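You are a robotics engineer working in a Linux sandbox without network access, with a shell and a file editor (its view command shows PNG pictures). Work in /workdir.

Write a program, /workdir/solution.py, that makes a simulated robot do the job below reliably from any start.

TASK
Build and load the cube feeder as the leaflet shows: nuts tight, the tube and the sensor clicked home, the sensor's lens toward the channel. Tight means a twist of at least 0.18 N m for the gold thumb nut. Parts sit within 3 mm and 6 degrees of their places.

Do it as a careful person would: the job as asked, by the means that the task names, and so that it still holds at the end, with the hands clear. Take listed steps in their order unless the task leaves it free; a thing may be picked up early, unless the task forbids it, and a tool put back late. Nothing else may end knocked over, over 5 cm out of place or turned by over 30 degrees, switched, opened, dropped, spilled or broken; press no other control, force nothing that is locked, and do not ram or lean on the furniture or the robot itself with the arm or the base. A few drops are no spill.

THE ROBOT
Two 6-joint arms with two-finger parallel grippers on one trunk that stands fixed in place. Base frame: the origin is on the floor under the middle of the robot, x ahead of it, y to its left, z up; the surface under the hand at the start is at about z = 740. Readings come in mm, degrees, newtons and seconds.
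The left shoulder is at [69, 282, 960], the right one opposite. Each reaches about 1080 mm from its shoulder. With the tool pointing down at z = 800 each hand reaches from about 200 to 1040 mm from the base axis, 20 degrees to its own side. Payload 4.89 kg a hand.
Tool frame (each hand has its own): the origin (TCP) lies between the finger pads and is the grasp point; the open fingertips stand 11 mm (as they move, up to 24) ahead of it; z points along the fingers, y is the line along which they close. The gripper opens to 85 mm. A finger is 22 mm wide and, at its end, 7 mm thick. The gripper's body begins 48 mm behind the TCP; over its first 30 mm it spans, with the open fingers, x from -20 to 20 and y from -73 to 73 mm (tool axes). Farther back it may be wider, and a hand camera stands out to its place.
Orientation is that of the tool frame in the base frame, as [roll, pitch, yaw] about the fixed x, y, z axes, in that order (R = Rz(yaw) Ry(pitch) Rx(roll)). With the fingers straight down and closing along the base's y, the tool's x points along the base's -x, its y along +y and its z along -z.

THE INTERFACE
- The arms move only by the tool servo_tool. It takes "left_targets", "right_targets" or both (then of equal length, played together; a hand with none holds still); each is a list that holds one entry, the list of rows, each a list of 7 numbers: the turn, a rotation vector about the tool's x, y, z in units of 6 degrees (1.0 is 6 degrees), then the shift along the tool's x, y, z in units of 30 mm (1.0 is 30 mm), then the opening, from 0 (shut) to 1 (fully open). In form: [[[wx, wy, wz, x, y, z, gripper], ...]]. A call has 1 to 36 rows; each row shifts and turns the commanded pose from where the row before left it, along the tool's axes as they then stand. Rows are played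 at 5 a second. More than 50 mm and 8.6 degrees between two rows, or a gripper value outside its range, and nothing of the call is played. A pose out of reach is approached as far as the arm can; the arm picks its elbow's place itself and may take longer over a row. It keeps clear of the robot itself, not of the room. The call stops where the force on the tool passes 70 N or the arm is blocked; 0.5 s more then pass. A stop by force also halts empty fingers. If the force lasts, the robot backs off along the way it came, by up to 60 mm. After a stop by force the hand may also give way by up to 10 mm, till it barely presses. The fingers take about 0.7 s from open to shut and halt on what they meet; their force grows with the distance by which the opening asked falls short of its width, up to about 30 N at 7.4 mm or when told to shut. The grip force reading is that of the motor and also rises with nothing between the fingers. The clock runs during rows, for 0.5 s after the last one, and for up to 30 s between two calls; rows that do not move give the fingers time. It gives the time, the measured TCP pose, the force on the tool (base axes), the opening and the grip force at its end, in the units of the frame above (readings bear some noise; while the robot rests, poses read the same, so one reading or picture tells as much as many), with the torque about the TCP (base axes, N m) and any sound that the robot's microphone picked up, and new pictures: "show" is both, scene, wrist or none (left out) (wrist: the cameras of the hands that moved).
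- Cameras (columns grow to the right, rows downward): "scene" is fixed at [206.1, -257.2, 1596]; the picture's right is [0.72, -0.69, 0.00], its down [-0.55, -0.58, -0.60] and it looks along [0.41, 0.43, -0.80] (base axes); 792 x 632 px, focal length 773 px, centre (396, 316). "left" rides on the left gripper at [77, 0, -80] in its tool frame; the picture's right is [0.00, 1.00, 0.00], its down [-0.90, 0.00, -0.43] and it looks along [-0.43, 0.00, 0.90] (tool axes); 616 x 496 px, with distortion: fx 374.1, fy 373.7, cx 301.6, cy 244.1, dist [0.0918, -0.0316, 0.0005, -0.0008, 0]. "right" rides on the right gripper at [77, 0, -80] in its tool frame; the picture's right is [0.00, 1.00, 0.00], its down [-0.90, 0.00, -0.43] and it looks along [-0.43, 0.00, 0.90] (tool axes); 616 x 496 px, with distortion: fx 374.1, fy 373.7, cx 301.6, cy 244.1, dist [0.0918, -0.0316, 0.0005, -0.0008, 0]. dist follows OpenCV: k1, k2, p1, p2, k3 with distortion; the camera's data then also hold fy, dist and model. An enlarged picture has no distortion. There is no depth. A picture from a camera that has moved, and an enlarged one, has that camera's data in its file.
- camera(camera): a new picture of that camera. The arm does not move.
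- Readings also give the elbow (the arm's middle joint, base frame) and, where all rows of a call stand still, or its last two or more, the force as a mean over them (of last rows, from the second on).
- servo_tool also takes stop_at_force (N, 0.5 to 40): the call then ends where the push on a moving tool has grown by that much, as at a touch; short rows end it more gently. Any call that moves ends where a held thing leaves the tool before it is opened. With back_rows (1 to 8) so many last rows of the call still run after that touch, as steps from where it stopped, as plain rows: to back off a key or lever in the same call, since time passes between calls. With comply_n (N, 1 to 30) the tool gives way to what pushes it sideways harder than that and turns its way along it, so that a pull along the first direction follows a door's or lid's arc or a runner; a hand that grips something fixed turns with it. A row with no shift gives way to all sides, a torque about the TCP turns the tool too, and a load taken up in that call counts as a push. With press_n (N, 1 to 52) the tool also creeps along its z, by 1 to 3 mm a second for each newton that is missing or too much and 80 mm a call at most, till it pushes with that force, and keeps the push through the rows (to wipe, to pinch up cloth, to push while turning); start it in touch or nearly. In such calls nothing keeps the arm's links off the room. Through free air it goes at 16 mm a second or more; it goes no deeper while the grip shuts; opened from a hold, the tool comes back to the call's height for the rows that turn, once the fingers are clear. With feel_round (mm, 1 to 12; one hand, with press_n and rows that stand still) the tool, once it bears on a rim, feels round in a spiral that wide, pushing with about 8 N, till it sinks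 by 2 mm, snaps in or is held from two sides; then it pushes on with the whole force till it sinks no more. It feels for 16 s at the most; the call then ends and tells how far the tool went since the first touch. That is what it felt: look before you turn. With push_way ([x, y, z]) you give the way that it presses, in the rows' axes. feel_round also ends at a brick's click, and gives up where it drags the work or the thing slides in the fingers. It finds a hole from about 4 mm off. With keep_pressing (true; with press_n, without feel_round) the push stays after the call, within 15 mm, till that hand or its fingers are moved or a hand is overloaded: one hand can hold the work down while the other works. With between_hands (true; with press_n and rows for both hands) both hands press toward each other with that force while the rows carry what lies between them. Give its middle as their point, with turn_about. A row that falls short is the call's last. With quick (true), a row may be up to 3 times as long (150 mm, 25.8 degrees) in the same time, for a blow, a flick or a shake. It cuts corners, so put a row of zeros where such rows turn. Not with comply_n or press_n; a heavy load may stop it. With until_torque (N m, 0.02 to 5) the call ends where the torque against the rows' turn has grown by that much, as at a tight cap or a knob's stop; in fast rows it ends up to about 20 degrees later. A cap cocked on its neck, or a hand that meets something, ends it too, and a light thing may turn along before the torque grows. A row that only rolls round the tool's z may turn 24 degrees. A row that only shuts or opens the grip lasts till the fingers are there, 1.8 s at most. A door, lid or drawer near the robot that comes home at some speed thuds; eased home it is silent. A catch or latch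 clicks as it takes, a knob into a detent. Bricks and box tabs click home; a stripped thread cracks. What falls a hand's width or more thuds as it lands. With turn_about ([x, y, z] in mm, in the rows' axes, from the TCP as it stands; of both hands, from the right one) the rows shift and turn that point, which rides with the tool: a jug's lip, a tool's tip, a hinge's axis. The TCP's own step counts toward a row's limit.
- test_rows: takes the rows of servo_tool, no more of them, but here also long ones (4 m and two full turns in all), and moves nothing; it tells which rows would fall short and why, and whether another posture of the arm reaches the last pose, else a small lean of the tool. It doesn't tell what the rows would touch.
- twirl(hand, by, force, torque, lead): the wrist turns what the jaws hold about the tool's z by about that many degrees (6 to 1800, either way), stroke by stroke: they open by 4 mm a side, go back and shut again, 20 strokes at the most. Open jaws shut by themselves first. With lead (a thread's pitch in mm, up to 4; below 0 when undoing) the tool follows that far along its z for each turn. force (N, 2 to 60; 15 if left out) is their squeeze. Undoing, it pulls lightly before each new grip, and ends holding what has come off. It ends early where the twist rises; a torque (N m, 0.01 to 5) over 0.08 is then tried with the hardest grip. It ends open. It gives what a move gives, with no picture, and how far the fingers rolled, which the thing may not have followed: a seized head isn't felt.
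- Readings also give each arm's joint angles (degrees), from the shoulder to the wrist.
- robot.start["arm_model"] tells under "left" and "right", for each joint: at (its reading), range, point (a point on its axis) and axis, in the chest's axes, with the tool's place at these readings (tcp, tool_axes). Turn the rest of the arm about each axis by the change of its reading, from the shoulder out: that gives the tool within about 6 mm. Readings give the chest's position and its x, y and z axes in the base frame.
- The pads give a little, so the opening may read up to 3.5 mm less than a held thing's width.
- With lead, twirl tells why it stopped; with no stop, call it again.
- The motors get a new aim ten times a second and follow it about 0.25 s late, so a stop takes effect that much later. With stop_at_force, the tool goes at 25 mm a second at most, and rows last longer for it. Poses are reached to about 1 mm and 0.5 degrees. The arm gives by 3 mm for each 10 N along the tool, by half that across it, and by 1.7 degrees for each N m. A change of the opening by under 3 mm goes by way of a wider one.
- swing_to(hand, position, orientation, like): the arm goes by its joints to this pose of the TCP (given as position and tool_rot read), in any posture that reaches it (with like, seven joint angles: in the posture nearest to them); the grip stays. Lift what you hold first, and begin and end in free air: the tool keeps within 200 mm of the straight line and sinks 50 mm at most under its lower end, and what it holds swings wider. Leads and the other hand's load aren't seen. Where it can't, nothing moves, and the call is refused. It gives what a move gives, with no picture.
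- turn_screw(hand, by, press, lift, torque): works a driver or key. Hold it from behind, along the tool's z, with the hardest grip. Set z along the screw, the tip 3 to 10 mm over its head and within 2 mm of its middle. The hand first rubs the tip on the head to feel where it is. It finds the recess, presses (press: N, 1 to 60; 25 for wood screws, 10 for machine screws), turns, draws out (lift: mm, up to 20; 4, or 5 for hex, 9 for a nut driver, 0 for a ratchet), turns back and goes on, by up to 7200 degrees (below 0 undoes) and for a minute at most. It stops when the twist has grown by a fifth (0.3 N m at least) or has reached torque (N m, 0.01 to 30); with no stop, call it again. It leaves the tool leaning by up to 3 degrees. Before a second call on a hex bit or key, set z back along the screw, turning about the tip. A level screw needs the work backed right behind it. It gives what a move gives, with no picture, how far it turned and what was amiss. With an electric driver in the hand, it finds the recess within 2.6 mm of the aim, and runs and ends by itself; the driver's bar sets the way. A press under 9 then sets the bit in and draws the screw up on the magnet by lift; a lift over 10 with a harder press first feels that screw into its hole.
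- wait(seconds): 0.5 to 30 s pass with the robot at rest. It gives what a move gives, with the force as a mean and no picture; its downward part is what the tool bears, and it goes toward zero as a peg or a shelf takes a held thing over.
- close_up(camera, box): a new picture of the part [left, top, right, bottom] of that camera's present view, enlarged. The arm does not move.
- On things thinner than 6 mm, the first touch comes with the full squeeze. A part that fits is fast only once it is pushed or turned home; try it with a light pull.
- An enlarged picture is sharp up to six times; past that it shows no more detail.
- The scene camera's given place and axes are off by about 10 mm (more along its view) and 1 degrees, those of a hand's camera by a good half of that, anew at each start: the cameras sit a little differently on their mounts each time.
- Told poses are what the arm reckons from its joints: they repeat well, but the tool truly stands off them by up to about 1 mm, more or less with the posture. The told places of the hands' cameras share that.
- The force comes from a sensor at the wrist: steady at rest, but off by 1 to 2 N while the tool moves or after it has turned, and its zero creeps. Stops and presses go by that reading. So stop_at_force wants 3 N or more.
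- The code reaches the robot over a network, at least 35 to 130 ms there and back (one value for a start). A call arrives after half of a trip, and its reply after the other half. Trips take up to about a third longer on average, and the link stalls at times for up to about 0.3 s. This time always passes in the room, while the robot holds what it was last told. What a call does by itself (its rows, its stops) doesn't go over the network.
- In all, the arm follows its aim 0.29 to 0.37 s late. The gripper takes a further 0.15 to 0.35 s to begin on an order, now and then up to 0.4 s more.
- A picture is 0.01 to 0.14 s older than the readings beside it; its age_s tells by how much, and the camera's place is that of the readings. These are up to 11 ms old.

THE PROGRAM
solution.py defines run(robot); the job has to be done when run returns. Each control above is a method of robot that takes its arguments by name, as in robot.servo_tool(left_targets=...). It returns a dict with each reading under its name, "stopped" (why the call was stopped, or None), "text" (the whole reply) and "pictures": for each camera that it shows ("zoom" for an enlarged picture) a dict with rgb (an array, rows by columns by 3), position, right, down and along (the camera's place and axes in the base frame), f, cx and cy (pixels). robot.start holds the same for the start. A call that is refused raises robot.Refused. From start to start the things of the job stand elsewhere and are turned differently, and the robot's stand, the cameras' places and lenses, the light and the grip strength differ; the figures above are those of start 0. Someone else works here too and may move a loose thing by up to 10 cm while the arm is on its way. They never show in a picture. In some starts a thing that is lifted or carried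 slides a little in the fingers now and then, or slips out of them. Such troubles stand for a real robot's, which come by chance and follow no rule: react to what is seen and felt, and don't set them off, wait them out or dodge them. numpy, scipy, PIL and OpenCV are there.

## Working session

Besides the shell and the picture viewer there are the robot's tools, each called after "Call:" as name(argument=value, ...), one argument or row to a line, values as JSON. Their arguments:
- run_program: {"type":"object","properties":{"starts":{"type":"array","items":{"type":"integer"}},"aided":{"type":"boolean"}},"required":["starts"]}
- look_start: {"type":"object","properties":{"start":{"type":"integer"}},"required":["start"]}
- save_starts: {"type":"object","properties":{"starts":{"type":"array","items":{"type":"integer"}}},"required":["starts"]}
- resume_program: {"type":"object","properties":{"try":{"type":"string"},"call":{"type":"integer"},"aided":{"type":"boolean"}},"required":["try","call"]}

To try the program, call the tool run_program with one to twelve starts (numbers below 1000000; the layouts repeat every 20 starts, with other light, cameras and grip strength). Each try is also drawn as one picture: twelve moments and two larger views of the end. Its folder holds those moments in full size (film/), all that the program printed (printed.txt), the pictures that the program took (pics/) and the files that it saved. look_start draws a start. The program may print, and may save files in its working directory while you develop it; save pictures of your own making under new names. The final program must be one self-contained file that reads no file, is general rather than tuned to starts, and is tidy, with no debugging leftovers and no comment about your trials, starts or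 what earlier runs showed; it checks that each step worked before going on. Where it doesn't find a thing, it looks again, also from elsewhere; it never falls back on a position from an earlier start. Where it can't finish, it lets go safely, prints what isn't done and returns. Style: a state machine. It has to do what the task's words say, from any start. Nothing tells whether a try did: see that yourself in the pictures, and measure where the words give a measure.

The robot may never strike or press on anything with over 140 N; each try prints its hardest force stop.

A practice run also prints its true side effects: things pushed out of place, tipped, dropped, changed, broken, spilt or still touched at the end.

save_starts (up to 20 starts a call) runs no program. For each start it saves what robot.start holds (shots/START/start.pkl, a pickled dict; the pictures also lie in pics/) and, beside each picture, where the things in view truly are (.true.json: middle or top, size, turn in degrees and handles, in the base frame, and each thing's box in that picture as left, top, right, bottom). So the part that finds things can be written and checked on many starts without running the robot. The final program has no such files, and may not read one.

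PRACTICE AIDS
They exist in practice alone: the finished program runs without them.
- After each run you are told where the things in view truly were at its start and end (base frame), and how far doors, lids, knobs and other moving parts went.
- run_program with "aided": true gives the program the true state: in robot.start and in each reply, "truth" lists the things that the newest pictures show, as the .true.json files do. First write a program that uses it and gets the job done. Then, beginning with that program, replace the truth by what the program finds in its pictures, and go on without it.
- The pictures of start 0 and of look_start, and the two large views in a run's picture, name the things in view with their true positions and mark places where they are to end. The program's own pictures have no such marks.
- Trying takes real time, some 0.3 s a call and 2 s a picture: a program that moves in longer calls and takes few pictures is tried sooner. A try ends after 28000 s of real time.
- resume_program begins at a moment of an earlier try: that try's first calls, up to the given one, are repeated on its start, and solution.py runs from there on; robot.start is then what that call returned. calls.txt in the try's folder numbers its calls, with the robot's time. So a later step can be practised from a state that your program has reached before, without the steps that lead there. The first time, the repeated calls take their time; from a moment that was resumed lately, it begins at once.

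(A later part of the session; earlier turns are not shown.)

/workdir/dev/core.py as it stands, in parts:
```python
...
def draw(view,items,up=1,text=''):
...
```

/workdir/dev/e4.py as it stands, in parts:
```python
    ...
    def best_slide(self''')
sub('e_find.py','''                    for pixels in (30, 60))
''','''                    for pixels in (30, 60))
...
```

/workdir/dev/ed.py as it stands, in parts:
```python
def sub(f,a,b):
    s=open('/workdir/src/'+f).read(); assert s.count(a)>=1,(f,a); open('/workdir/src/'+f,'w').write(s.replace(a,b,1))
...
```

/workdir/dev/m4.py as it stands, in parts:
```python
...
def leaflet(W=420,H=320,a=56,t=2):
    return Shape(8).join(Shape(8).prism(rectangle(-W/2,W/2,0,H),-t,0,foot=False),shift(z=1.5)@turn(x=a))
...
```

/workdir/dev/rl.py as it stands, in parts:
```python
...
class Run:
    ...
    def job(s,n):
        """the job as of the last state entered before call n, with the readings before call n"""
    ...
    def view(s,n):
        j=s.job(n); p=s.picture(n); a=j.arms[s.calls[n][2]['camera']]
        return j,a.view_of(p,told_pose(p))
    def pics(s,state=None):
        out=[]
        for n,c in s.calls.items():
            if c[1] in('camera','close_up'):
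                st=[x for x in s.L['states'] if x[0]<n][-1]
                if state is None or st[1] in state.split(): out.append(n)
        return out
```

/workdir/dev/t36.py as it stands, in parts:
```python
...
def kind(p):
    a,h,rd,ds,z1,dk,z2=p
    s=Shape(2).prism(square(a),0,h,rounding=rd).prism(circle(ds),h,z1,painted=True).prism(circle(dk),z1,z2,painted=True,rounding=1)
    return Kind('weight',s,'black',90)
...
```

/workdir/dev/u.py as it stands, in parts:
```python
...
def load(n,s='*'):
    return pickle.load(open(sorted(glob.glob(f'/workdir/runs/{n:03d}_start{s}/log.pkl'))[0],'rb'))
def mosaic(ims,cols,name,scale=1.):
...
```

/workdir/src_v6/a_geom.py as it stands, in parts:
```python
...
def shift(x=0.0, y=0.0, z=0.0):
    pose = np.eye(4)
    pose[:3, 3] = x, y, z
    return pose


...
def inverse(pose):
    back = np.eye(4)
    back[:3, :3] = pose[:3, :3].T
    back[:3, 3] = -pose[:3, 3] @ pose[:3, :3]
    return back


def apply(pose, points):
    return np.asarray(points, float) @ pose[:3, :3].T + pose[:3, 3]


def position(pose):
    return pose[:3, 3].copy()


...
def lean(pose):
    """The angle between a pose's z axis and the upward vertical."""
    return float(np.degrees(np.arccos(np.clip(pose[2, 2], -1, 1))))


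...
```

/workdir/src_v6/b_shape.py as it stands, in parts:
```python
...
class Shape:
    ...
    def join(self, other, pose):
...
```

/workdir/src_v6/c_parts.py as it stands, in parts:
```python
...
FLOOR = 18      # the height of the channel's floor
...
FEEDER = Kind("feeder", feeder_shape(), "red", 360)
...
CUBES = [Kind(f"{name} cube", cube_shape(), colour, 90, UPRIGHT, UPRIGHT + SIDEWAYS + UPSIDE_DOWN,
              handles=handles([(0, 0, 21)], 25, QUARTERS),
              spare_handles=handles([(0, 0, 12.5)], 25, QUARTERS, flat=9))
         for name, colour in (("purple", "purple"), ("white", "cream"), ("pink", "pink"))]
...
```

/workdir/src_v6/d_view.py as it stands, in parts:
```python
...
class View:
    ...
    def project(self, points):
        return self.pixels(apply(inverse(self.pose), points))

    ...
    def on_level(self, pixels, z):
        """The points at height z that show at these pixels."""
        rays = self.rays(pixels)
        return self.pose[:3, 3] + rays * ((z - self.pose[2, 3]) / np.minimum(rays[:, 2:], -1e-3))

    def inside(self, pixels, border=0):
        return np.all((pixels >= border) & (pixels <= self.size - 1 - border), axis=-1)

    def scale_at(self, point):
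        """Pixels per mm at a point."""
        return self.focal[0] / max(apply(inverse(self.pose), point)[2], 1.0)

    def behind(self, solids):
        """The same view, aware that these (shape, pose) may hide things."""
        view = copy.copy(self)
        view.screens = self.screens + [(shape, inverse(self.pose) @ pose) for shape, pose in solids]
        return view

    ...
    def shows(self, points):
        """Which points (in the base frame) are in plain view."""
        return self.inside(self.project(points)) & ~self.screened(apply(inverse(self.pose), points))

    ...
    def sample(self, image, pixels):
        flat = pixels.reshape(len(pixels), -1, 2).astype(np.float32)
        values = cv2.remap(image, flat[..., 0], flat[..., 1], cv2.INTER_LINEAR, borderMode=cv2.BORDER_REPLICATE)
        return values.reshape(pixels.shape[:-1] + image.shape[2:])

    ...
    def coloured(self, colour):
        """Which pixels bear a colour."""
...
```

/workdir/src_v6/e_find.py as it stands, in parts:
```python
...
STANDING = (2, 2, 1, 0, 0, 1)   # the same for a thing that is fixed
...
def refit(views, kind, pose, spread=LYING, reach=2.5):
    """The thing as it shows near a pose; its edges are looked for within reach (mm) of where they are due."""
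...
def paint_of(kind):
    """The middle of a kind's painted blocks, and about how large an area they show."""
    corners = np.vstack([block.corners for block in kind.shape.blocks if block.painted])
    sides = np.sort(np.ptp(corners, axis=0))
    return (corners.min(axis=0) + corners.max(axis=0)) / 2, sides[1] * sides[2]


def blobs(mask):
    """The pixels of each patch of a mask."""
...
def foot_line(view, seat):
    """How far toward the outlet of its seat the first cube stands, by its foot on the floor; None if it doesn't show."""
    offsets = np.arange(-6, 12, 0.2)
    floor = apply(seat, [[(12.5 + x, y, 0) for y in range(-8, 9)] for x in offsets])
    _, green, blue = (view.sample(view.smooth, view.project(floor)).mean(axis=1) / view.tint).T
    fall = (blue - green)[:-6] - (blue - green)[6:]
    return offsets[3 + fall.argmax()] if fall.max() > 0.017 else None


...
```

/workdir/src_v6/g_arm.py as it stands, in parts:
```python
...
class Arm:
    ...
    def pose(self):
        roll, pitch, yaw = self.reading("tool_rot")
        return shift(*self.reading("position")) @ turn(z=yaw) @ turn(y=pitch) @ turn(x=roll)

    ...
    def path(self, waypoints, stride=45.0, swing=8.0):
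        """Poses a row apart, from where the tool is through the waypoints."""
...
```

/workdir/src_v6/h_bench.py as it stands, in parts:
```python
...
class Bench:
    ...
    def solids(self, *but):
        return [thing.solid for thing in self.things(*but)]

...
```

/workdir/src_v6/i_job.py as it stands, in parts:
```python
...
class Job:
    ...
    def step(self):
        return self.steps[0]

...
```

```bash
cd /workdir; grep -n "white" runs/037_start68/trace.txt | head -12 | cut -c1-200; cat dev/t8.py | head -40; cd dev; cat > t50.py <<'E'
from t8 import *
r=Run('037_start68')
ps=r.pics('SURVEY SEARCH_WIDELY')
ims=[]
P=np.array([898,225,752.5])
for n in ps:
    if r.calls[n][1]!='camera': continue
    j,v=r.view(n)
    px=v.project(P)
    if v.inside(px,5):
        print(n,j.state,np.round(px),[ (np.round(t['centre'])) for t in r.calls[n][3].get('truth',[]) if 'white' in t['name']])
        if len(ims)<4: ims.append(draw(v,[j.bench.leaflet.solid],1,f'{n}'))
print(j.bench.leaflet.pose)
mosaic(ims,2,'a',1)
E
PYTHONPATH=. python t50.py
```

```text
43:   seen white cube [859.8 209.4 752.6] yaw 43.1 lean 0.0 e0.94 c0.95 1.0
316:   forget white cube
318:   seen white cube [846.9 138.7 753.2] yaw 53.2 lean 0.0 e0.20 c0.21 1.0
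321:   seen white cube [853.6 159.3 753.2] yaw 47.5 lean 0.0 e0.17 c0.30 1.0
322:   seen white cube [822.8 128.4 753.2] yaw 48.0 lean 0.0 e0.23 c0.13 0.75
325:   seen white cube [ 690.9 -250.2  753.2] yaw 83.1 lean 0.0 e0.13 c0.28 0.875
326:   seen white cube [ 706.9 -215.9  753.2] yaw 39.9 lean 0.0 e0.00 c0.23 0.5
728:   seen white cube [ 681.2 -155.7  753.1] yaw 80.0 lean 0.0 e0.00 c0.42 0.5
769:== REVIEW @558 white cube
771:== CHECK_PUSHER @560 white cube
773:== CHECK_CUBE @561 white cube
777:== CHOOSE @564 white cube
from rl import *
import sys
NAMES={'pusher':'blue pusher','sensor':'green sensor','bridge':'orange bridge','nut':'gold thumb nut','tube':'magazine tube','weight':'steel weight'}
def truth_of(r,n,kind,near_pt):
    ts=[t for t in r.calls[n][3].get('truth',[]) if t['name']==NAMES.get(kind.name,kind.name)]
    return min(ts,key=lambda t:np.linalg.norm(np.array(t['centre'])-near_pt),default=None)
if __name__=='__main__':
  for d in sorted(glob.glob('/workdir/runs/01[2567]_*')):
    r=Run(os.path.basename(d)); first=None
    for n in r.pics('CARRY ALIGN INSERT CENTRE SET_DOWN'):
        if r.calls[n][1]!='close_up': continue
        j=r.job(n)
        if j.held is None: continue
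        k=j.part.kind; t=truth_of(r,n,k,position(j.arm.pose))
        if t is None: continue
        own=apply(inverse(j.arm.pose),t['centre']); nominal=inverse(j.plan_now.grip)
        dv=own-apply(nominal,k.shape.middle); dt=t['tilt']-lean(j.arm.pose@nominal)
        if np.linalg.norm(dv)>2.6 or abs(dt)>1.6: print(r.name,n,j.state,k.name,np.round(dv,1),'dtilt %.1f'%dt,'true tilt',t['tilt'])
        elif t['tilt']>1.5 and j.state=='CENTRE': print('   ',r.name,n,'tilted by me',t['tilt'])Traceback (most recent call last):
  File "/workdir/dev/t50.py", line 1, in <module>
    from t8 import *
  File "/workdir/dev/t8.py", line 1, in <module>
    from rl import *
  File "/workdir/dev/rl.py", line 1, in <module>
    from core import *
  File "/workdir/dev/core.py", line 1, in <module>
    from u import *
  File "/workdir/dev/u.py", line 1, in <module>
    import pickle,numpy as np,glob,json,cv2
ModuleNotFoundError: No module named 'cv2'
```

View /workdir/pics/a.png

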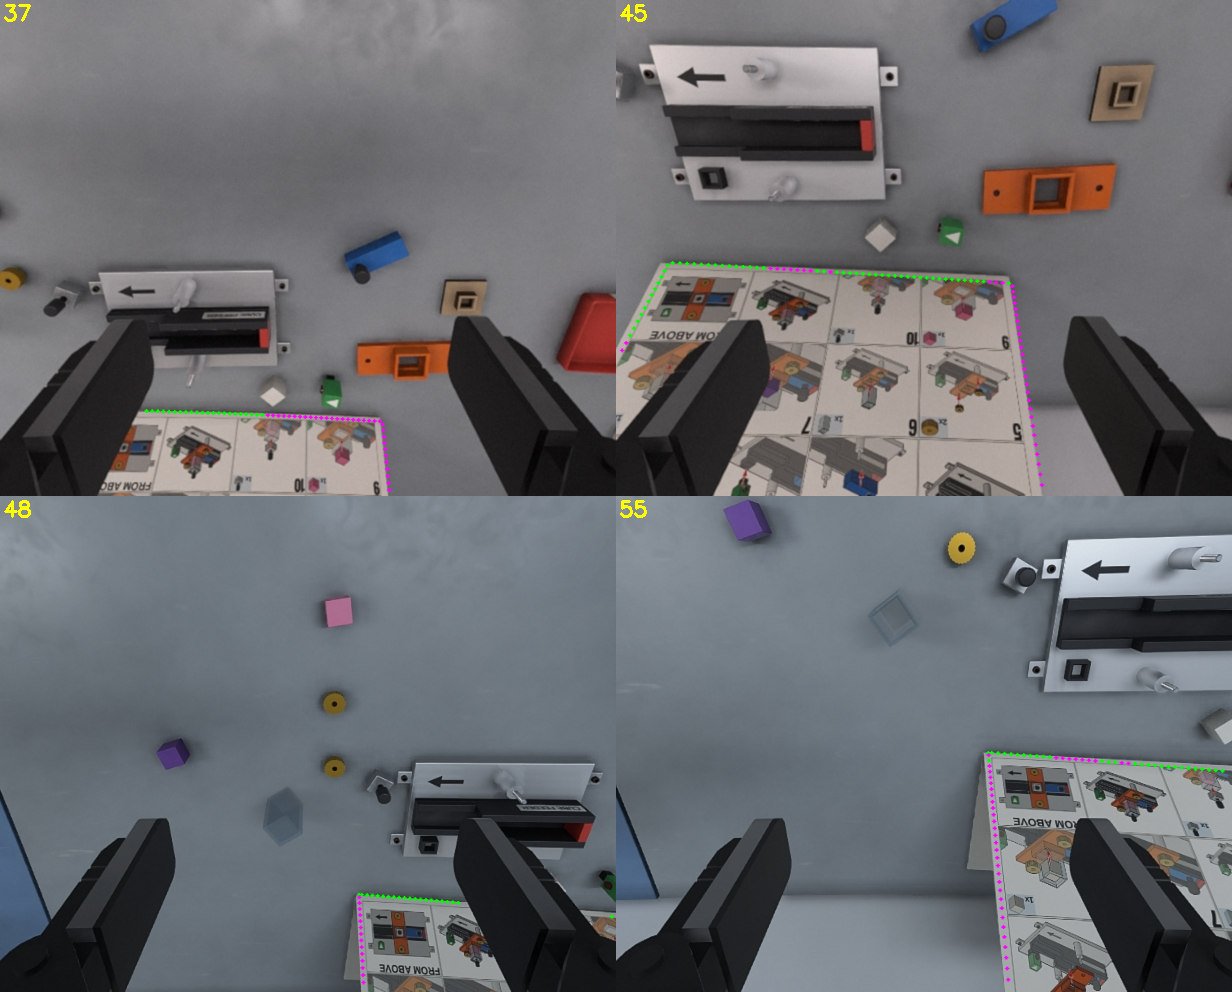

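```bash
cd /workdir/dev; sed -n 300,318p ../runs/037_start68/trace.txt | cut -c1-170; cat > t50.py <<'E'
from t8 import *
r=Run('037_start68')
ims=[]
for n in (568,570,572,566):
    j,v=r.view(n)
    im=v.rgb.astype(np.uint8).copy()
    m=v.coloured('cream')
    cs,_=cv2.findContours(m.astype(np.uint8),cv2.RETR_LIST,cv2.CHAIN_APPROX_NONE)
    cv2.drawContours(im,cs,-1,(255,0,0),1)
    ims.append(im)
mosaic(ims,2,'a',1)
E
python t50.py
```

```text
  #228 servo l n5  t461 p[748.9, 130.9, 879.8] r[179.8, -0.1, 96.9] f[0.3, 1.7, 1.2] tz-0.04 w10.0 g0 
  #229 servo l n6  t463 p[748.9, 131.1, 935.4] r[179.8, -0.1, 96.9] f[0.6, 1.4, 1.0] tz-0.03 w10.0 g0 
== VERIFY @229 bridge
  #230 servo l n6  t466 p[743.6, 106.2, 916.3] r[-180.0, 10.1, 96.9] f[0.8, 1.4, 1.3] tz-0.04 w85.3 g0 
   base feeder [744.4 110.3 772.3] yaw -89.8 lean 0.0 e0.88 c0.00 [ 0.12  0.1  -0.37]
   verify bridge [744.4 100.  796.3] yaw -88.9 lean 1.1 e0.17 c0.01 [10.53  0.16 -0.19] [ 0.8 -0.7  0.9] [0.17, 0.23, 0.18, 0.15]
  #233 servo l n14  t470 p[747.2, 108.1, 916.3] r[-179.9, 9.9, 156.9] f[0.7, 0.8, 0.2] tz-0.03 w85.3 g0 
   base feeder [744.3 109.9 772.1] yaw -89.8 lean 0.0 e0.87 c0.84 [-0.1  -0.44 -0.27]
   verify bridge [740.  103.4 796. ] yaw -89.8 lean 0.9 e0.14 c0.01 [ 6.3  -4.27 -0.13] [0.1 0.8 0. ] [0.15, 0.16, 0.12, 0.15]
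  #236 servo l n23  t476 p[741.0, 108.5, 916.3] r[179.9, 9.9, 36.9] f[1.3, 1.8, 1.6] tz-0.03 w85.3 g0 
   base feeder [744.8 110.1 772.6] yaw -89.9 lean 0.0 e0.87 c0.79 [0.5  0.22 0.5 ]
   verify bridge [757.8 108.7 795.1] yaw -89.7 lean 0.8 e0.16 c0.05 [ 1.42 13.24 -1.54] [ 0.8 -0.   0.1] [0.19, 0.19, 0.21, 0.19]
VERIFY: the bridge is not at its seat
== CHOOSE @238 bridge
== SEARCH_NEARBY @238 bridge
  #239 servo l n26  t483 p[734.3, 128.9, 993.2] r[180.0, 0.1, 179.6] f[-0.3, 0.2, -0.5] tz0.01 w85.3 g0 
   forget white cube
   seen bridge [816.6 173.9 751.7] yaw 140.5 lean 180.0 e0.43 c0.77 0.71875
   seen white cube [846.9 138.7 753.2] yaw 53.2 lean 0.0 e0.20 c0.21 1.0
```

View /workdir/pics/a.png

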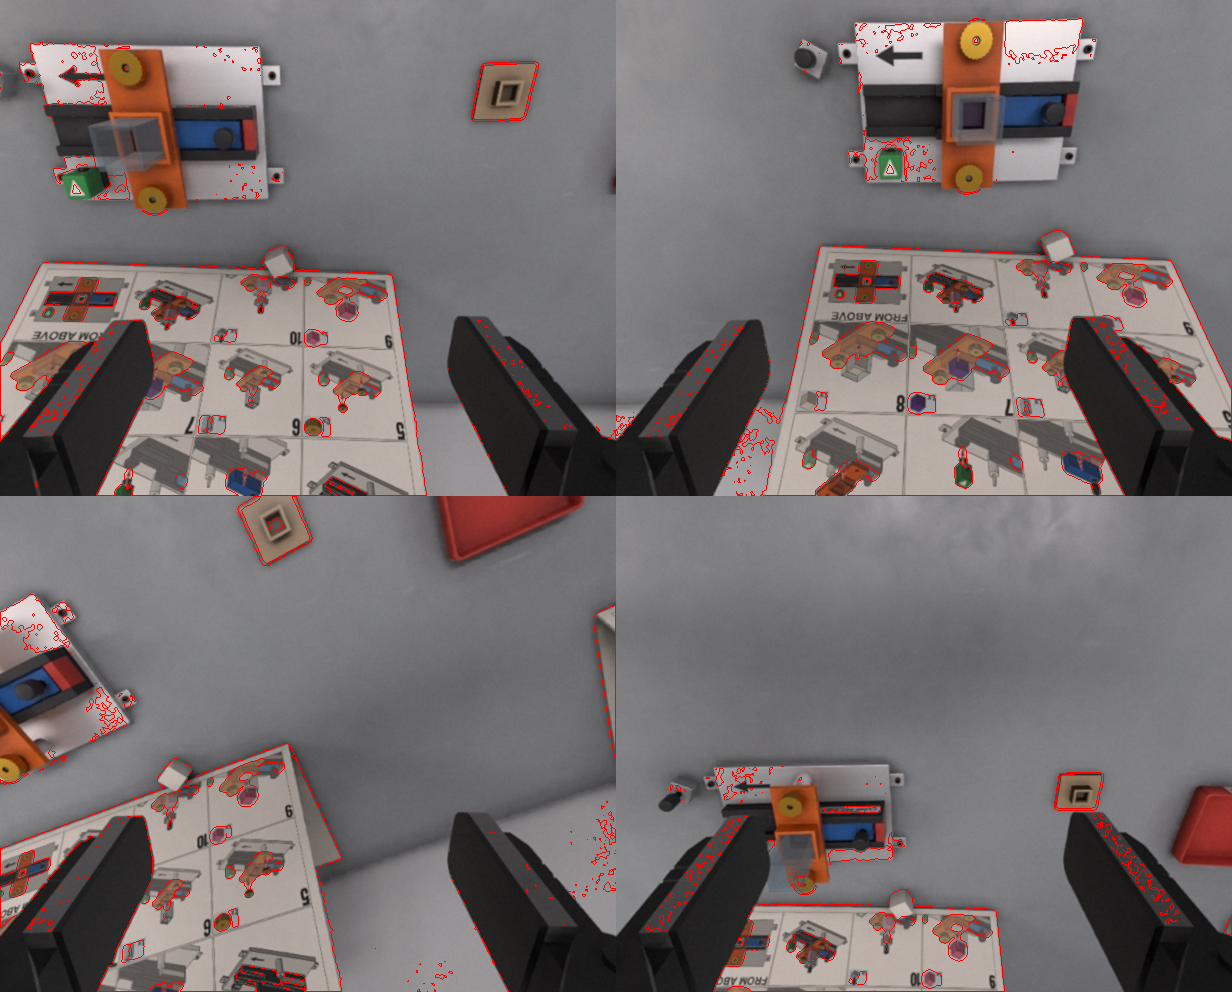

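```bash
cd /workdir/dev; grep -n "REVIEW\|foot\|FAILED\|done:" ../runs/037_start62/trace.txt | tail -45 | cut -c1-120; cat x_slip.py
```

```text
290:done: sensor clicked into its socket
291:== REVIEW @224 bridge
370:done: bridge on the studs
371:== REVIEW @284 nut
491:done: first nut tight
492:== REVIEW @372 nut
566:done: second nut tight
567:== REVIEW @425 tube
715:done: tube clicked into the bridge
716:== REVIEW @539 purple cube
743:   foot None
746:   foot None
749:   foot -5.199999999999999
750:done: purple cube in the tube
751:== REVIEW @564 white cube
758:   foot None
761:   foot -5.3999999999999995
783:done: first cube shoved under the tube
784:== REVIEW @586 white cube
791:   foot None
794:   foot -5.3999999999999995
816:done: first cube shoved under the tube
817:== REVIEW @608 white cube
824:   foot None
827:   foot -5.3999999999999995
849:done: first cube shoved under the tube
850:== REVIEW @630 white cube
875:done: pusher in the channel
876:== REVIEW @646 white cube
883:   foot None
886:   foot -5.3999999999999995
908:done: first cube shoved under the tube
909:== REVIEW @668 white cube
916:   foot None
919:   foot -5.3999999999999995
941:done: first cube shoved under the tube
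942:== REVIEW @690 white cube
949:   foot None
952:   foot -5.3999999999999995
974:done: first cube shoved under the tube
975:== REVIEW @712 white cube
982:   foot None
985:   foot -5.3999999999999995
1186:FAILED white cube in the tube
1187:not done: white cube in the tube; pink cube in the tube; weight on the cubes

class Job2(Job):
    """drops parts on purpose; skips the twirling"""
    def travel(self, goal):
        arm = self.arm
        if not hasattr(Job2, 'rng') and self.bench and self.part: Job2.rng = np.random.default_rng(SEED + int(self.bench.feeder.pose[0, 3] * 100))
        if self.held is None or self.tries["drops"] >= DROPS or self.relaying or self.step.kind.name not in ONLY:
            return Job.travel(self, goal)
        self.tries["drops"] += 1
        path = arm.path(self.bench.route(arm, goal, apply(self.held, self.part.kind.shape.table[::3, :3])), 35)
        far = max(Job2.rng.uniform(-15, FAR), 1)
        k = next(i for i, p in enumerate(path) if np.linalg.norm((p - goal)[:2, 3]) <= far)
        k = max(k - 2, 0)
        steps = [inverse(a) @ b for a, b in itertools.pairwise(path[:k + 4])] + [np.eye(4)] * 2
        rows = [[*rotation_vector(s) / 6, *position(s) / 30, (arm.width + 6) / 85 * (i >= k)] for i, s in enumerate(steps)]
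        for i in range(0, len(rows), 36):
            arm.call("servo_tool", **{f"{arm.name}_targets": [np.array(rows[i:i + 36]).tolist()]})
        arm.set_jaws(0)
        self.tries["setbacks"] -= 1
        raise Setback("dropped")

    def check_pusher(self):
        return Job.check_pusher(self) if self.bench.built(PUSHER) else State.CHOOSE

    def give_up(self):
        print("FAILED", self.step.title)
        if self.step.kind in (BRIDGE, TUBE, *CUBES): return Job.give_up(self)
        Job.give_up(self)
        self.steps.pop(0)
        return State.REVIEW

    def survey(self):
        self.steps = [s for s in self.steps if s.kind is not NUT or NUTS]
        return Job.survey(self)


SEED, DROPS, FAR, NUTS = 5, 1, 200, True
ONLY = [k.name for k in LOOSE_KINDS]
_run = lambda robot: Job2(robot).run()
```

```bash
cd /workdir/dev; sed -n 728,752p ../runs/037_start62/trace.txt | cut -c1-150; cat u.py | head -60; grep -h "foot" ../runs/03[26]_*/trace.txt ../runs/029_*/trace.txt 2>/dev/null | awk '{printf "%s ", ($2=="None")?"N":sprintf("%.1f",$2)}'
```

```text
  #547 servo l n9 {'stop_at_force': 6} t1622 p[661.5, -22.3, 776.6] r[179.9, 0.0, 179.3] f[0.1, 0.4, 0.1] tz-0.02 w49.0 g0 
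   track purple cube [661.6 -22.  752.3] yaw -0.8 lean 0.0 e1.00 c0.98 [-0.08  0.39  0.  ]
  #549 servo l n1  t1624 p[661.5, -22.3, 776.7] r[179.9, 0.0, 179.3] f[0.3, 0.1, 0.5] tz0.00 w24.7 g25 
  #550 servo l n6 {'stop_at_force': 12} t1626 p[661.1, -22.3, 801.0] r[179.9, 0.0, 179.3] f[-0.3, -0.2, -0.4] tz0.01 w24.7 g25 
== CARRY @550 purple cube
   held purple cube [661.4 -22.5 776.4] yaw -0.4 lean 0.0 e0.90 c1.00 [-0.25 -0.19  0.19] [ 0.   0.  -0.4]
  #552 servo l n10  t1630 p[795.3, 11.0, 905.6] r[-179.9, -0.1, -179.9] f[0.0, -0.3, -0.3] tz0.01 w30.8 g0 
  #553 servo l n1  t1631 p[795.3, 11.0, 905.6] r[-179.9, -0.1, -179.4] f[0.1, -0.5, 0.0] tz0.00 w0.0 g20 
CARRY: the fingers are empty
== RECOVER @553 purple cube
  #554 servo l n5  t1633 p[795.3, 11.0, 905.6] r[-179.9, -0.1, -179.4] f[-0.1, -0.4, 0.1] tz0.00 w9.1 g0 
  #555 servo l n6  t1635 p[795.4, 11.0, 960.4] r[-179.9, -0.1, -179.4] f[-0.6, -0.2, 0.0] tz0.01 w9.1 g0 
== VERIFY @555 purple cube
  #556 servo l n17  t1640 p[786.8, -8.4, 956.3] r[-179.8, 29.9, -104.8] f[-0.7, 2.2, 1.0] tz-0.15 w85.1 g0 
   base feeder [795.1  10.2 772. ] yaw -89.8 lean 0.0 e0.89 c0.71 [ 0.62 -0.68 -0.16]
   foot None
  #559 servo l n7  t1643 p[775.9, -22.0, 951.6] r[-179.9, 39.9, -114.9] f[-0.3, 2.5, 0.9] tz-0.21 w85.1 g0 
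   base feeder [794.8  10.1 772. ] yaw -89.9 lean 0.0 e0.90 c0.71 [-0.33 -0.1  -0.06]
   foot None
  #562 servo l n6  t1645 p[783.9, -6.5, 957.0] r[179.9, 30.2, -114.9] f[-0.7, 2.3, 1.0] tz-0.19 w85.1 g0 
   base feeder [795.1  10.2 771.9] yaw -89.8 lean 0.0 e0.90 c0.80 [ 0.36  0.13 -0.06]
   foot -5.199999999999999
done: purple cube in the tube
== REVIEW @564 white cube
  #565 servo l n12  t1649 p[823.4, 37.7, 972.4] r[-180.0, -9.7, -140.2] f[-1.6, 0.3, 0.4] tz0.04 w85.1 g0 
import pickle,numpy as np,glob,json,cv2
from PIL import Image
from scipy.spatial.transform import Rotation as Ro
np.set_printoptions(suppress=True,precision=3,linewidth=200)
def load(n,s='*'):
    return pickle.load(open(sorted(glob.glob(f'/workdir/runs/{n:03d}_start{s}/log.pkl'))[0],'rb'))
def mosaic(ims,cols,name,scale=1.):
    h=max(i.shape[0] for i in ims);w=max(i.shape[1] for i in ims)
    rows=(len(ims)+cols-1)//cols
    M=np.zeros((rows*h,cols*w,3),np.uint8)
    for k,i in enumerate(ims):
        if i.ndim==2: i=np.dstack([i]*3)
        M[k//cols*h:k//cols*h+i.shape[0],k%cols*w:k%cols*w+i.shape[1]]=i
    if scale!=1: M=cv2.resize(M,None,fx=scale,fy=scale,interpolation=cv2.INTER_AREA if scale<1 else cv2.INTER_CUBIC)
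    Image.fromarray(M).save('/workdir/pics/'+name+'.png')
-1.0 -1.0 -1.2 -0.8 -0.8 -0.2 0.0 -0.6 0.0 -0.2 -0.6 -0.6 -0.8 -0.2 -0.2 -0.4 -0.4 -0.8 -0.6 -0.6 4.8 5.0 -0.2 -0.2 0.0 0.0 3.6 3.6 3.8 3.8 4.0 1.6 0.8 0.8 1.4 1.2 1.4 1.6 1.6 2.8 2.8 1.4 1.8 0.4 2.4 2.6 0.8 1.2 1.2 1.2 3.2 3.2 2.8 3.2 3.0 1.2 -0.6 -0.6 5.2 5.0 0.8 1.2 5.6 5.6 1.2 2.0 0.2 0.4 0.4 0.0 -0.2 0.0 -0.2 0.0 -0.6 -0.6 -1.4 -1.4 -1.2 3.4 3.2 -0.4 -0.4 0.4 0.6 0.0 0.0 0.8 0.8 0.8 -0.6 -0.6 -0.8 -1.0 -0.8 6.4 6.6 0.8 1.6 1.6 1.6 1.2 1.2 0.8 1.0 1.0 -2.4 -2.4 -2.0 -2.0 -2.2 -1.4 -1.4 -1.6 -1.2 -1.2 2.0 2.0 1.2 1.4 1.4 2.0 2.0 0.8 0.8 1.4 1.4 2.0 2.0 -0.4 -0.2 -0.2 0.0 
```

```bash
cd /workdir/dev; cat > t51.py <<'E'
from t8 import *
import multiprocessing as mp
def one(name):
    out=[]
    try: r=Run(name)
    except Exception as e: return out
    ps=[n for n in r.pics('VERIFY CHECK_CUBE') if r.calls[n][1]=='close_up']
    for n in ps:
        try:
            j=r.job(n)
            if not(j.state=='CHECK_CUBE' or j.step.kind is CUBES[0]): continue
            j,v=r.view(n)
            if lean(j.arm.pose)>155: continue
            _,w=r.view(n-1)
        except Exception as e: continue
        f=j.bench.feeder; f.pose=refit([w.behind(j.bench.solids(f))],FEEDER,f.pose,STANDING).pose
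        seat=f.pose@shift(z=FLOOR)
        offsets=np.arange(-10,16,0.2)
        floor=apply(seat,[[(12.5+x,y,0) for y in range(-8,9)] for x in offsets])
        prof=v.sample(v.smooth,v.project(floor))/v.tint
        t=[apply(inverse(seat),t['centre']) for m in (n,n-1) for t in r.calls[m][3].get('truth',[]) if t['name']=='purple cube']
        px=v.project(apply(seat,(12.5,0,4)))
        crop=cv2.getRectSubPix(v.rgb,(260,260),tuple(map(float,px)))
        out.append(dict(name=name,n=n,prof=prof,t=t[0] if t else None,foot=foot_line(v,seat),crop=crop,eye=apply(inverse(seat),position(v.pose))))
    return out
if __name__=='__main__':
    names=[os.path.basename(d) for d in sorted(glob.glob('/workdir/runs/03[0-7]_*')+glob.glob('/workdir/runs/02[4-8]_*'))]
    with mp.Pool(os.cpu_count()) as p: R=sum(p.map(one,names),[])
    pickle.dump(R,open('/tmp/feet.pkl','wb')); print(len(R))
E
nproc; time python t51.py
```

```text
2multiprocessing.pool.RemoteTraceback: 
"""
Traceback (most recent call last):
  File "/workdir/dev/t51.py", line 7, in one
    ps=[n for n in r.pics('VERIFY CHECK_CUBE') if r.calls[n][1]=='close_up']
                   ~~~~~~^^^^^^^^^^^^^^^^^^^^^
  File "/workdir/dev/rl.py", line 29, in pics
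    st=[x for x in s.L['states'] if x[0]<n][-1]
       ~~~~~~~~~~~~~~~~~~~~~~~~~~~~~~~~~~~~^^^^
IndexError: list index out of range
"""

The above exception was the direct cause of the following exception:

Traceback (most recent call last):
  File "/workdir/dev/t51.py", line 28, in <module>
    with mp.Pool(os.cpu_count()) as p: R=sum(p.map(one,names),[])
                                             ~~~~~^^^^^^^^^^^
IndexError: list index out of range

real	0m41.718s
user	0m55.607s
sys	0m4.027s
```

```bash
cd /workdir/dev; python - <<'E'
s=open('t51.py').read()
s=s.replace("""    try: r=Run(name)
    except Exception as e: return out
    ps=[n for n in r.pics('VERIFY CHECK_CUBE') if r.calls[n][1]=='close_up']
""","""    try: r=Run(name); ps=[n for n in r.pics('VERIFY CHECK_CUBE') if r.calls[n][1]=='close_up']
    except Exception as e: return out
""")
open('t51.py','w').write(s)
E
time python t51.py; cat > t52.py <<'E'
from t8 import *
R=pickle.load(open('/tmp/feet.pkl','rb'))
sel=[r for r in R if r['name']=='037_start62'][:4]+[r for r in R if r['foot'] is None and r['name']!='037_start62'][::3][:8]+[r for r in R if r['foot'] is not None and r['foot']<-2.5 and r['name']!='037_start62'][::2][:4]
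rest=[r for r in R if r['foot'] is not None and r['foot']>-2.5]; sel+=rest[::len(rest)//(24-len(sel))][:24-len(sel)]
ims=[]
for r in sel:
    im=(255*np.clip(r['crop']/255,0,1)**0.6).astype(np.uint8).copy()
    cv2.putText(im,f"{r['name']} {r['n']}",(3,14),0,.45,(255,255,0),1); cv2.putText(im,f"{None if r['foot'] is None else round(r['foot'],1)} {None if r['t'] is None else np.round(r['t'])}",(3,30),0,.45,(255,255,0),1); ims.append(im)
mosaic(ims,6,'a',0.85)
E
python t52.py
```

```text
352
real	0m38.537s
user	1m3.028s
sys	0m3.633s
```

View /workdir/pics/a.png

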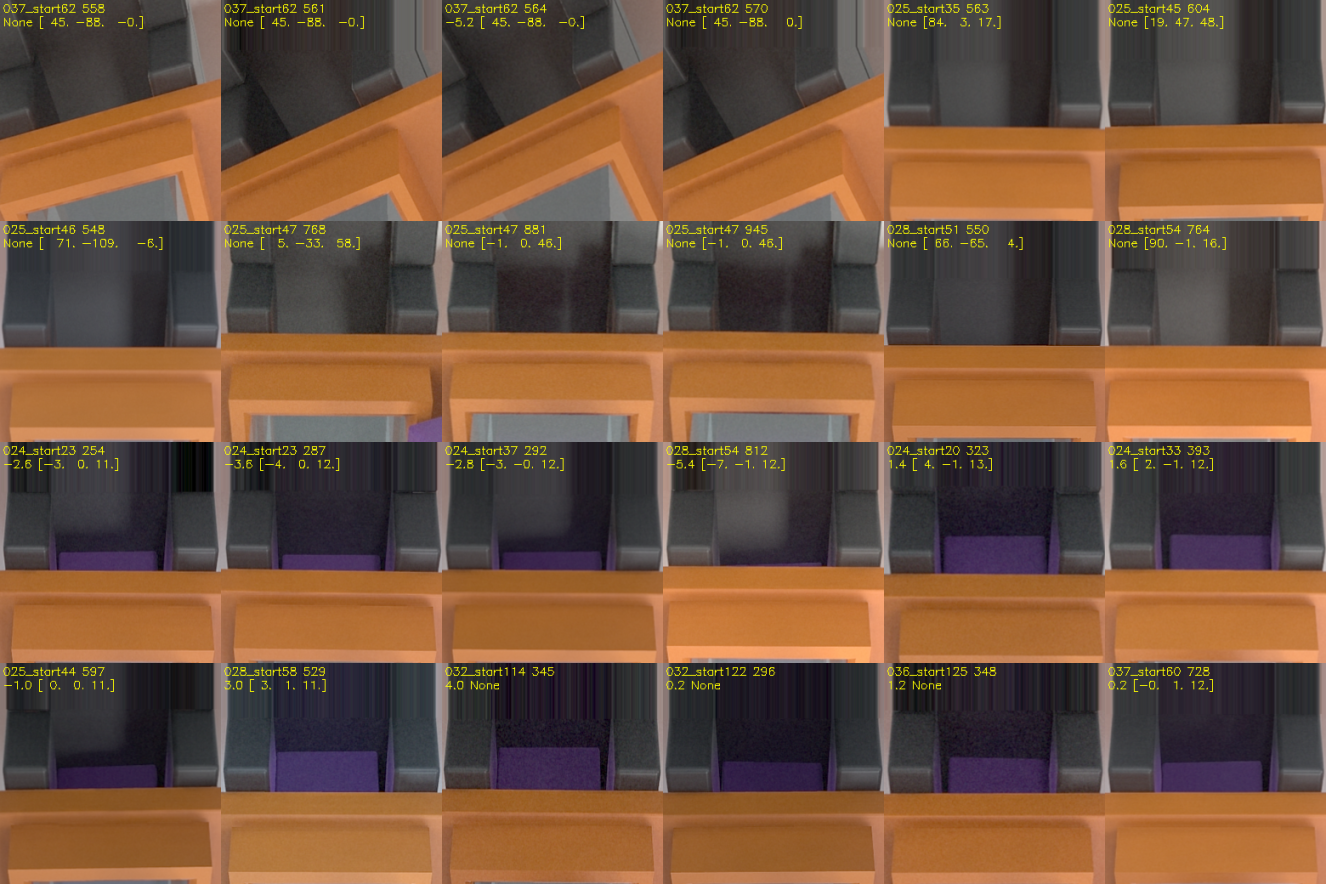

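```bash
cd /workdir/dev; cat > t53.py <<'E'
from t8 import *
R=pickle.load(open('/tmp/feet.pkl','rb'))
off=np.arange(-10,16,0.2); sel=(off>-6.01)&(off<11.9); o=off[sel]
pos=[];neg=[]
for r in R:
    _,g,b=r['prof'][sel].mean(axis=1).T
    p=np.maximum(b-g,0); fall=p[:-6]-p[6:]; new=o[3+fall.argmax()]
    there=r['t'] is None or (abs(r['t'][0])<12 and abs(r['t'][1])<4 and r['t'][2]<20)
    (pos if there else neg).append((round(float(fall.max()),3),round(float(p.max()),3),r['name'],r['n'],None if r['foot'] is None else round(float(r['foot']),1),round(float(new),1),None if r['t'] is None else np.round(r['t']).tolist()))
    if r['name']=='037_start62' and r['n']==564: print(np.round((b-g)[:24],2))
print(len(pos),len(neg))
for x in sorted(pos)[:14]: print('pos',x)
for x in sorted(neg)[::-1][:10]: print('neg',x)
print([x for x in pos if x[4] is not None and abs(x[4]-x[5])>0.1])
E
python t53.py
```

```text
[-0.25 -0.25 -0.26 -0.26 -0.27 -0.29 -0.3  -0.31 -0.32 -0.31 -0.31 -0.31 -0.31 -0.31 -0.31 -0.31 -0.31 -0.3  -0.3  -0.3  -0.3  -0.3  -0.3  -0.29]
296 56
pos (0.032, 0.1, '024_start22', 328, 1.0, 1.0, [2.0, -1.0, 11.0])
pos (0.034, 0.066, '024_start22', 377, 1.4, 1.4, [2.0, 0.0, 11.0])
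pos (0.034, 0.081, '024_start22', 374, 1.2, 1.2, [2.0, 0.0, 11.0])
pos (0.037, 0.085, '024_start22', 380, 1.2, 1.2, [1.0, 0.0, 11.0])
pos (0.038, 0.066, '024_start22', 331, 1.2, 1.2, [2.0, -1.0, 11.0])
pos (0.04, 0.071, '037_start63', 551, -0.4, -0.4, [0.0, 0.0, 12.0])
pos (0.04, 0.076, '024_start22', 493, 1.4, 1.4, [2.0, 0.0, 11.0])
pos (0.04, 0.101, '024_start22', 334, 1.0, 1.0, [1.0, -1.0, 11.0])
pos (0.042, 0.076, '024_start22', 408, 1.4, 1.4, [1.0, -0.0, 11.0])
pos (0.046, 0.078, '037_start63', 643, -0.6, -0.6, [-0.0, 0.0, 12.0])
pos (0.046, 0.086, '024_start22', 365, 2.4, 2.4, [3.0, -0.0, 11.0])
pos (0.049, 0.087, '028_start54', 812, -5.4, -5.4, [-7.0, -1.0, 12.0])
pos (0.05, 0.087, '036_start120', 295, -0.4, -0.4, None)
pos (0.05, 0.092, '036_start120', 322, 0.4, 0.4, None)
neg (0.004, 0.013, '025_start47', 945, None, 6.4, [-1.0, 0.0, 46.0])
neg (0.004, 0.012, '025_start47', 887, None, 4.8, [-1.0, 1.0, 46.0])
neg (0.004, 0.011, '025_start47', 951, None, 8.6, [-1.0, 0.0, 46.0])
neg (0.004, 0.011, '025_start47', 881, None, 1.8, [-1.0, 0.0, 46.0])
neg (0.004, 0.01, '025_start47', 948, None, 8.2, [-1.0, 0.0, 46.0])
neg (0.003, 0.008, '025_start47', 884, None, -2.2, [-1.0, 0.0, 46.0])
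neg (0.003, 0.006, '037_start60', 508, None, -4.6, [146.0, -36.0, -6.0])
neg (0.002, 0.426, '037_start66', 537, None, -1.8, [46.0, 4.0, 18.0])
neg (0.002, 0.007, '025_start46', 548, None, -4.2, [71.0, -109.0, -6.0])
neg (0.002, 0.006, '037_start60', 514, None, -4.8, [146.0, -36.0, -6.0])
[]
```

```bash
cd /workdir/dev; cat ed.py; cat core.py; python - <<'E'
from ed import *
sub('e_find','''    fall = (blue - green)[:-6] - (blue - green)[6:]
    return offsets[3 + fall.argmax()] if fall.max() > 0.017 else None''','''    purple = np.maximum(blue - green, 0)
    fall = purple[:-6] - purple[6:]
    return offsets[3 + fall.argmax()] if fall.max() > 0.013 else None''')
E
cat > t54.py <<'E'
from t8 import *
import multiprocessing as mp,time
def patches2(view, kind, level):
    middle, area = paint_of(kind)
    mask, found = view.coloured(kind.colour), []
    known = np.zeros(mask.shape, np.uint8)
    known[mask] = ~view.shows(view.on_level(np.argwhere(mask)[:, ::-1], level + 2))
    mask &= cv2.dilate(known, None, iterations=3) == 0
    for pixels in blobs(mask):
        pixel = pixels.mean(axis=0)
        point = view.on_level(pixel, level + middle[2])[0]
        size = len(pixels) / view.scale_at(point) ** 2 / area
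        whole = view.inside(pixel, kind.shape.radius * view.scale_at(point))
        if 0.12 < size < 3.5 and whole and view.shows(view.on_level(pixel, level + 2))[0]:
            found.append((abs(np.log(size)), point))
    return [point for _, point in sorted(found, key=lambda entry: entry[0])]
def one(name):
    r=Run(name); out=[]
    for n in r.pics('SURVEY SEARCH_WIDELY' if '037_start68' in name else 'SURVEY')[:60]:
        if r.calls[n][1]!='camera': continue
        t=[np.array(t['centre']) for t in r.calls[n][3].get('truth',[]) if t['name']=='white cube']
        if not t: continue
        j,v=r.view(n); j.bench.loose=[x for x in j.bench.loose if x.kind is not CUBES[1]]
        v=v.behind(j.bench.solids())
        res=[]
        for f in (patches,patches2):
            t0=time.time(); ps=f(v,CUBES[1],j.bench.level); dt=time.time()-t0
            d=[np.linalg.norm(p-t[0]) for p in ps]
            res.append((len(ps),int(np.argmin(d)),round(float(min(d)),1)) if d and min(d)<30 else (len(ps),))
        out.append(f'{n}:{res[0]}{res[1]}'.replace(' ',''))
    return name+' '+' '.join(out)+f' {dt:.1f}s'
if __name__=='__main__':
    names=[os.path.basename(d) for d in sorted(glob.glob('/workdir/runs/037_*')+glob.glob('/workdir/runs/02[48]_*'))]
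    with mp.Pool(2) as p:
        for s in p.imap(one,names): print(s)
E
python t54.py
```

```text
def sub(f,a,b):
    s=open('/workdir/src/'+f).read(); assert s.count(a)>=1,(f,a); open('/workdir/src/'+f,'w').write(s.replace(a,b,1))
def span(f,a,z,b):
    s=open('/workdir/src/'+f).read(); i=s.index(a); j=s.index(z,i) if z else len(s); open('/workdir/src/'+f,'w').write(s[:i]+b+s[j:])
from u import *
import os
for f in sorted(glob.glob('/workdir/src/*.py')):
    exec(compile(open(f).read(),f,'exec'))
def mkview(p,mount=np.eye(4),tint=None):
    told=shift(*p['position']); told[:3,:3]=Rotation.from_matrix(np.column_stack([p['right'],p['down'],p['along']])).as_matrix()
    rgb=np.asarray(p['rgb'],np.float32)
    if tint is None: tint=np.median(rgb[:300].reshape(-1,3),0)
    v=View(rgb,np.array([p['f'],p.get('fy') or p['f']]),np.array([p['cx'],p['cy']])-.5,None if p.get('dist') is None else np.array(p['dist'],float),told@mount,tint.astype(np.float32))
    v.told=told
    if 'tool' in p:
        t,R=p['tool']; T=shift(*t); T[:3,:3]=R; v.tool=T
        v=v.behind([(finger_shape(round(p['width'])),T)])
    return v
def draw(view,items,up=1,text=''):
    im=cv2.resize(np.clip(view.rgb,0,255).astype(np.uint8),None,fx=up,fy=up,interpolation=cv2.INTER_CUBIC)
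    for shape,pose in items:
        rows,px,n=view.edge_points(shape,inverse(view.pose)@pose)
        if not len(px): continue
        off,con=view.find_edges(px,n,2)
        for p,o,c in zip(px,off,con):
            q=((p+.5)*up-.5)
            cv2.circle(im,(int(q[0]*16),int(q[1]*16)),22,(0,255,0) if abs(o)<1.5 and c>EDGE_CONTRAST else (255,0,255),-1,cv2.LINE_AA,4)
    if text: cv2.putText(im,text,(3,20),0,.7,(255,255,0),2)
    return im
024_start20 105:(2,)(4,0,2.4) 118:(3,1,2.8)(4,1,2.8) 122:(0,)(0,) 125:(1,0,4.7)(1,0,4.7) 1.2s
024_start21 37:(2,)(2,) 44:(1,)(1,) 49:(1,0,0.8)(1,0,0.8) 57:(1,0,1.1)(1,0,1.1) 0.4s
024_start22 39:(2,)(3,1,1.4) 45:(2,1,2.5)(3,2,2.5) 50:(0,)(0,) 56:(1,0,2.6)(1,0,2.6) 1.3s
024_start23 39:(2,0,2.3)(3,0,2.3) 47:(1,0,1.1)(3,0,1.1) 52:(1,0,5.0)(1,0,7.7) 57:(0,)(0,) 1.3s
024_start32 39:(1,)(1,) 47:(2,)(2,) 51:(1,0,1.2)(1,0,1.2) 57:(0,)(0,) 0.9s
024_start33 37:(3,0,0.8)(4,1,0.8) 47:(1,)(2,) 52:(0,)(0,) 58:(0,)(1,) 0.6s
024_start34 37:(2,)(3,) 42:(0,)(1,) 47:(2,0,2.2)(2,0,2.2) 56:(1,0,1.1)(1,0,1.1) 58:(2,1,0.8)(2,1,0.8) 60:(1,0,0.9)(2,0,0.9) 63:(1,0,1.9)(1,0,1.9) 0.2sTraceback (most recent call last):
  File "<stdin>", line 2, in <module>
  File "/workdir/dev/ed.py", line 2, in sub
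    s=open('/workdir/src/'+f).read(); assert s.count(a)>=1,(f,a); open('/workdir/src/'+f,'w').write(s.replace(a,b,1))
      ~~~~^^^^^^^^^^^^^^^^^^^
FileNotFoundError: [Errno 2] No such file or directory: '/workdir/src/e_find'
multiprocessing.pool.RemoteTraceback: 
"""
Traceback (most recent call last):
  File "/workdir/dev/t54.py", line 31, in one
    return name+' '+' '.join(out)+f' {dt:.1f}s'
                                      ^^
UnboundLocalError: cannot access local variable 'dt' where it is not associated with a value
"""

The above exception was the direct cause of the following exception:

Traceback (most recent call last):
  File "/workdir/dev/t54.py", line 35, in <module>
    for s in p.imap(one,names): print(s)
             ~~~~~~^^^^^^^^^^^
UnboundLocalError: cannot access local variable 'dt' where it is not associated with a value
```

```bash
cd /workdir/dev; python - <<'E'
from ed import *
sub('e_find.py','''    fall = (blue - green)[:-6] - (blue - green)[6:]
    return offsets[3 + fall.argmax()] if fall.max() > 0.017 else None''','''    purple = np.maximum(blue - green, 0)
    fall = purple[:-6] - purple[6:]
    return offsets[3 + fall.argmax()] if fall.max() > 0.013 else None''')
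E
sed -i 's/r=Run(name); out=\[\]/r=Run(name); out=[]; dt=0/' t54.py; python t54.py | tail -n +8 | cut -c1-420
```

```text
024_start35  0.0s
024_start36 37:(3,1,1.9)(3,1,1.9) 49:(2,)(2,) 53:(2,0,0.7)(3,1,0.7) 55:(0,)(1,) 0.4s
024_start37 63:(2,1,1.8)(2,1,1.8) 71:(0,)(0,) 75:(1,0,1.7)(1,0,1.7) 83:(0,)(0,) 2.0s
024_start38 37:(1,)(1,) 44:(0,)(1,) 47:(1,0,1.4)(1,0,1.4) 55:(0,)(3,) 1.3s
024_start39 39:(4,)(5,) 51:(1,)(1,) 54:(1,0,1.4)(1,0,1.4) 59:(1,0,1.2)(1,0,1.2) 1.7s
028_start50 37:(2,1,2.3)(2,1,2.3) 47:(2,)(2,) 51:(2,0,5.5)(2,0,5.5) 55:(1,0,3.2)(1,0,3.2) 0.7s
028_start51 37:(2,)(3,0,2.2) 49:(1,)(1,) 54:(2,0,0.7)(2,0,0.8) 60:(0,)(1,) 1.0s
028_start52 37:(1,)(1,) 45:(1,)(2,) 49:(1,0,1.9)(1,0,1.9) 56:(0,)(0,) 1.8s
028_start53 37:(2,1,0.9)(2,1,0.9) 47:(2,)(2,) 51:(0,)(1,) 56:(0,)(0,) 0.3s
028_start54 37:(4,)(5,) 44:(0,)(1,) 47:(2,0,2.5)(3,0,2.5) 56:(1,0,1.7)(1,0,1.7) 58:(2,0,0.6)(2,0,0.6) 60:(1,0,0.8)(1,0,0.8) 62:(1,0,2.3)(2,0,2.3) 0.2s
028_start56 37:(3,0,1.2)(2,0,1.2) 48:(3,)(3,) 53:(2,0,1.9)(3,0,1.9) 55:(0,)(1,) 0.9s
028_start57 37:(3,1,1.5)(3,1,1.5) 44:(0,)(0,) 48:(1,0,2.4)(1,0,2.4) 56:(0,)(0,) 2.4s
028_start58 37:(1,)(1,) 45:(1,)(1,) 49:(1,0,1.3)(2,1,1.3) 57:(1,)(2,) 1.2s
037_start60 37:(1,)(2,0,2.8) 48:(4,0,1.9)(4,0,1.9) 52:(0,)(1,) 55:(1,0,1.7)(2,1,1.7) 0.9s
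037_start61 37:(0,)(2,) 44:(1,)(1,) 48:(1,0,3.7)(2,0,3.7) 56:(1,0,2.0)(2,1,2.0) 0.7s
037_start62 37:(3,)(4,0,2.3) 43:(4,0,2.4)(5,1,2.4) 48:(0,)(0,) 54:(1,0,2.9)(3,0,2.9) 1.2s
037_start63 37:(1,0,3.4)(1,0,3.4) 48:(1,0,1.6)(1,0,1.6) 53:(1,)(2,0,16.3) 57:(0,)(1,) 0.6s
037_start64 37:(1,)(2,1,3.5) 44:(2,1,3.0)(2,1,3.0) 49:(0,)(1,0,4.4) 56:(1,0,2.6)(1,0,2.6) 0.5s
037_start65 37:(2,)(2,) 47:(2,)(2,) 52:(1,0,1.0)(1,0,1.0) 56:(1,0,0.8)(2,1,0.8) 0.9s
037_start66 37:(3,)(3,) 47:(0,)(0,) 50:(1,0,2.3)(1,0,2.3) 56:(0,)(0,) 1.6s
037_start67 37:(2,)(2,) 46:(3,1,1.3)(5,2,1.3) 50:(0,)(1,0,3.9) 56:(1,0,2.5)(1,0,2.5) 0.9s
037_start68 37:(3,0,1.9)(4,0,1.9) 45:(2,0,0.9)(5,1,0.9) 48:(0,)(1,) 55:(0,)(0,) 566:(0,)(1,0,12.8) 568:(0,)(1,0,5.2) 570:(0,)(1,0,4.9) 572:(0,)(2,0,3.3) 574:(1,)(2,) 576:(0,)(1,0,15.8) 579:(0,)(1,) 581:(0,)(0,) 583:(0,)(0,) 585:(0,)(0,) 587:(0,)(1,) 589:(0,)(1,0,15.4) 591:(0,)(1,0,9.7) 623:(0,)(1,) 625:(0,)(0,) 627:(0,)(0,) 629:(1,)(0,) 632:(0,)(1,) 634:(0,)(1,0,15.3) 636:(0,)(1,0,10.3) 639:(0,)(1,0,12.4) 641:(1,)(1,
037_start69 37:(3,1,2.1)(3,1,2.1) 44:(2,)(3,) 49:(2,0,1.5)(2,0,1.5) 56:(0,)(0,) 1.5s
```

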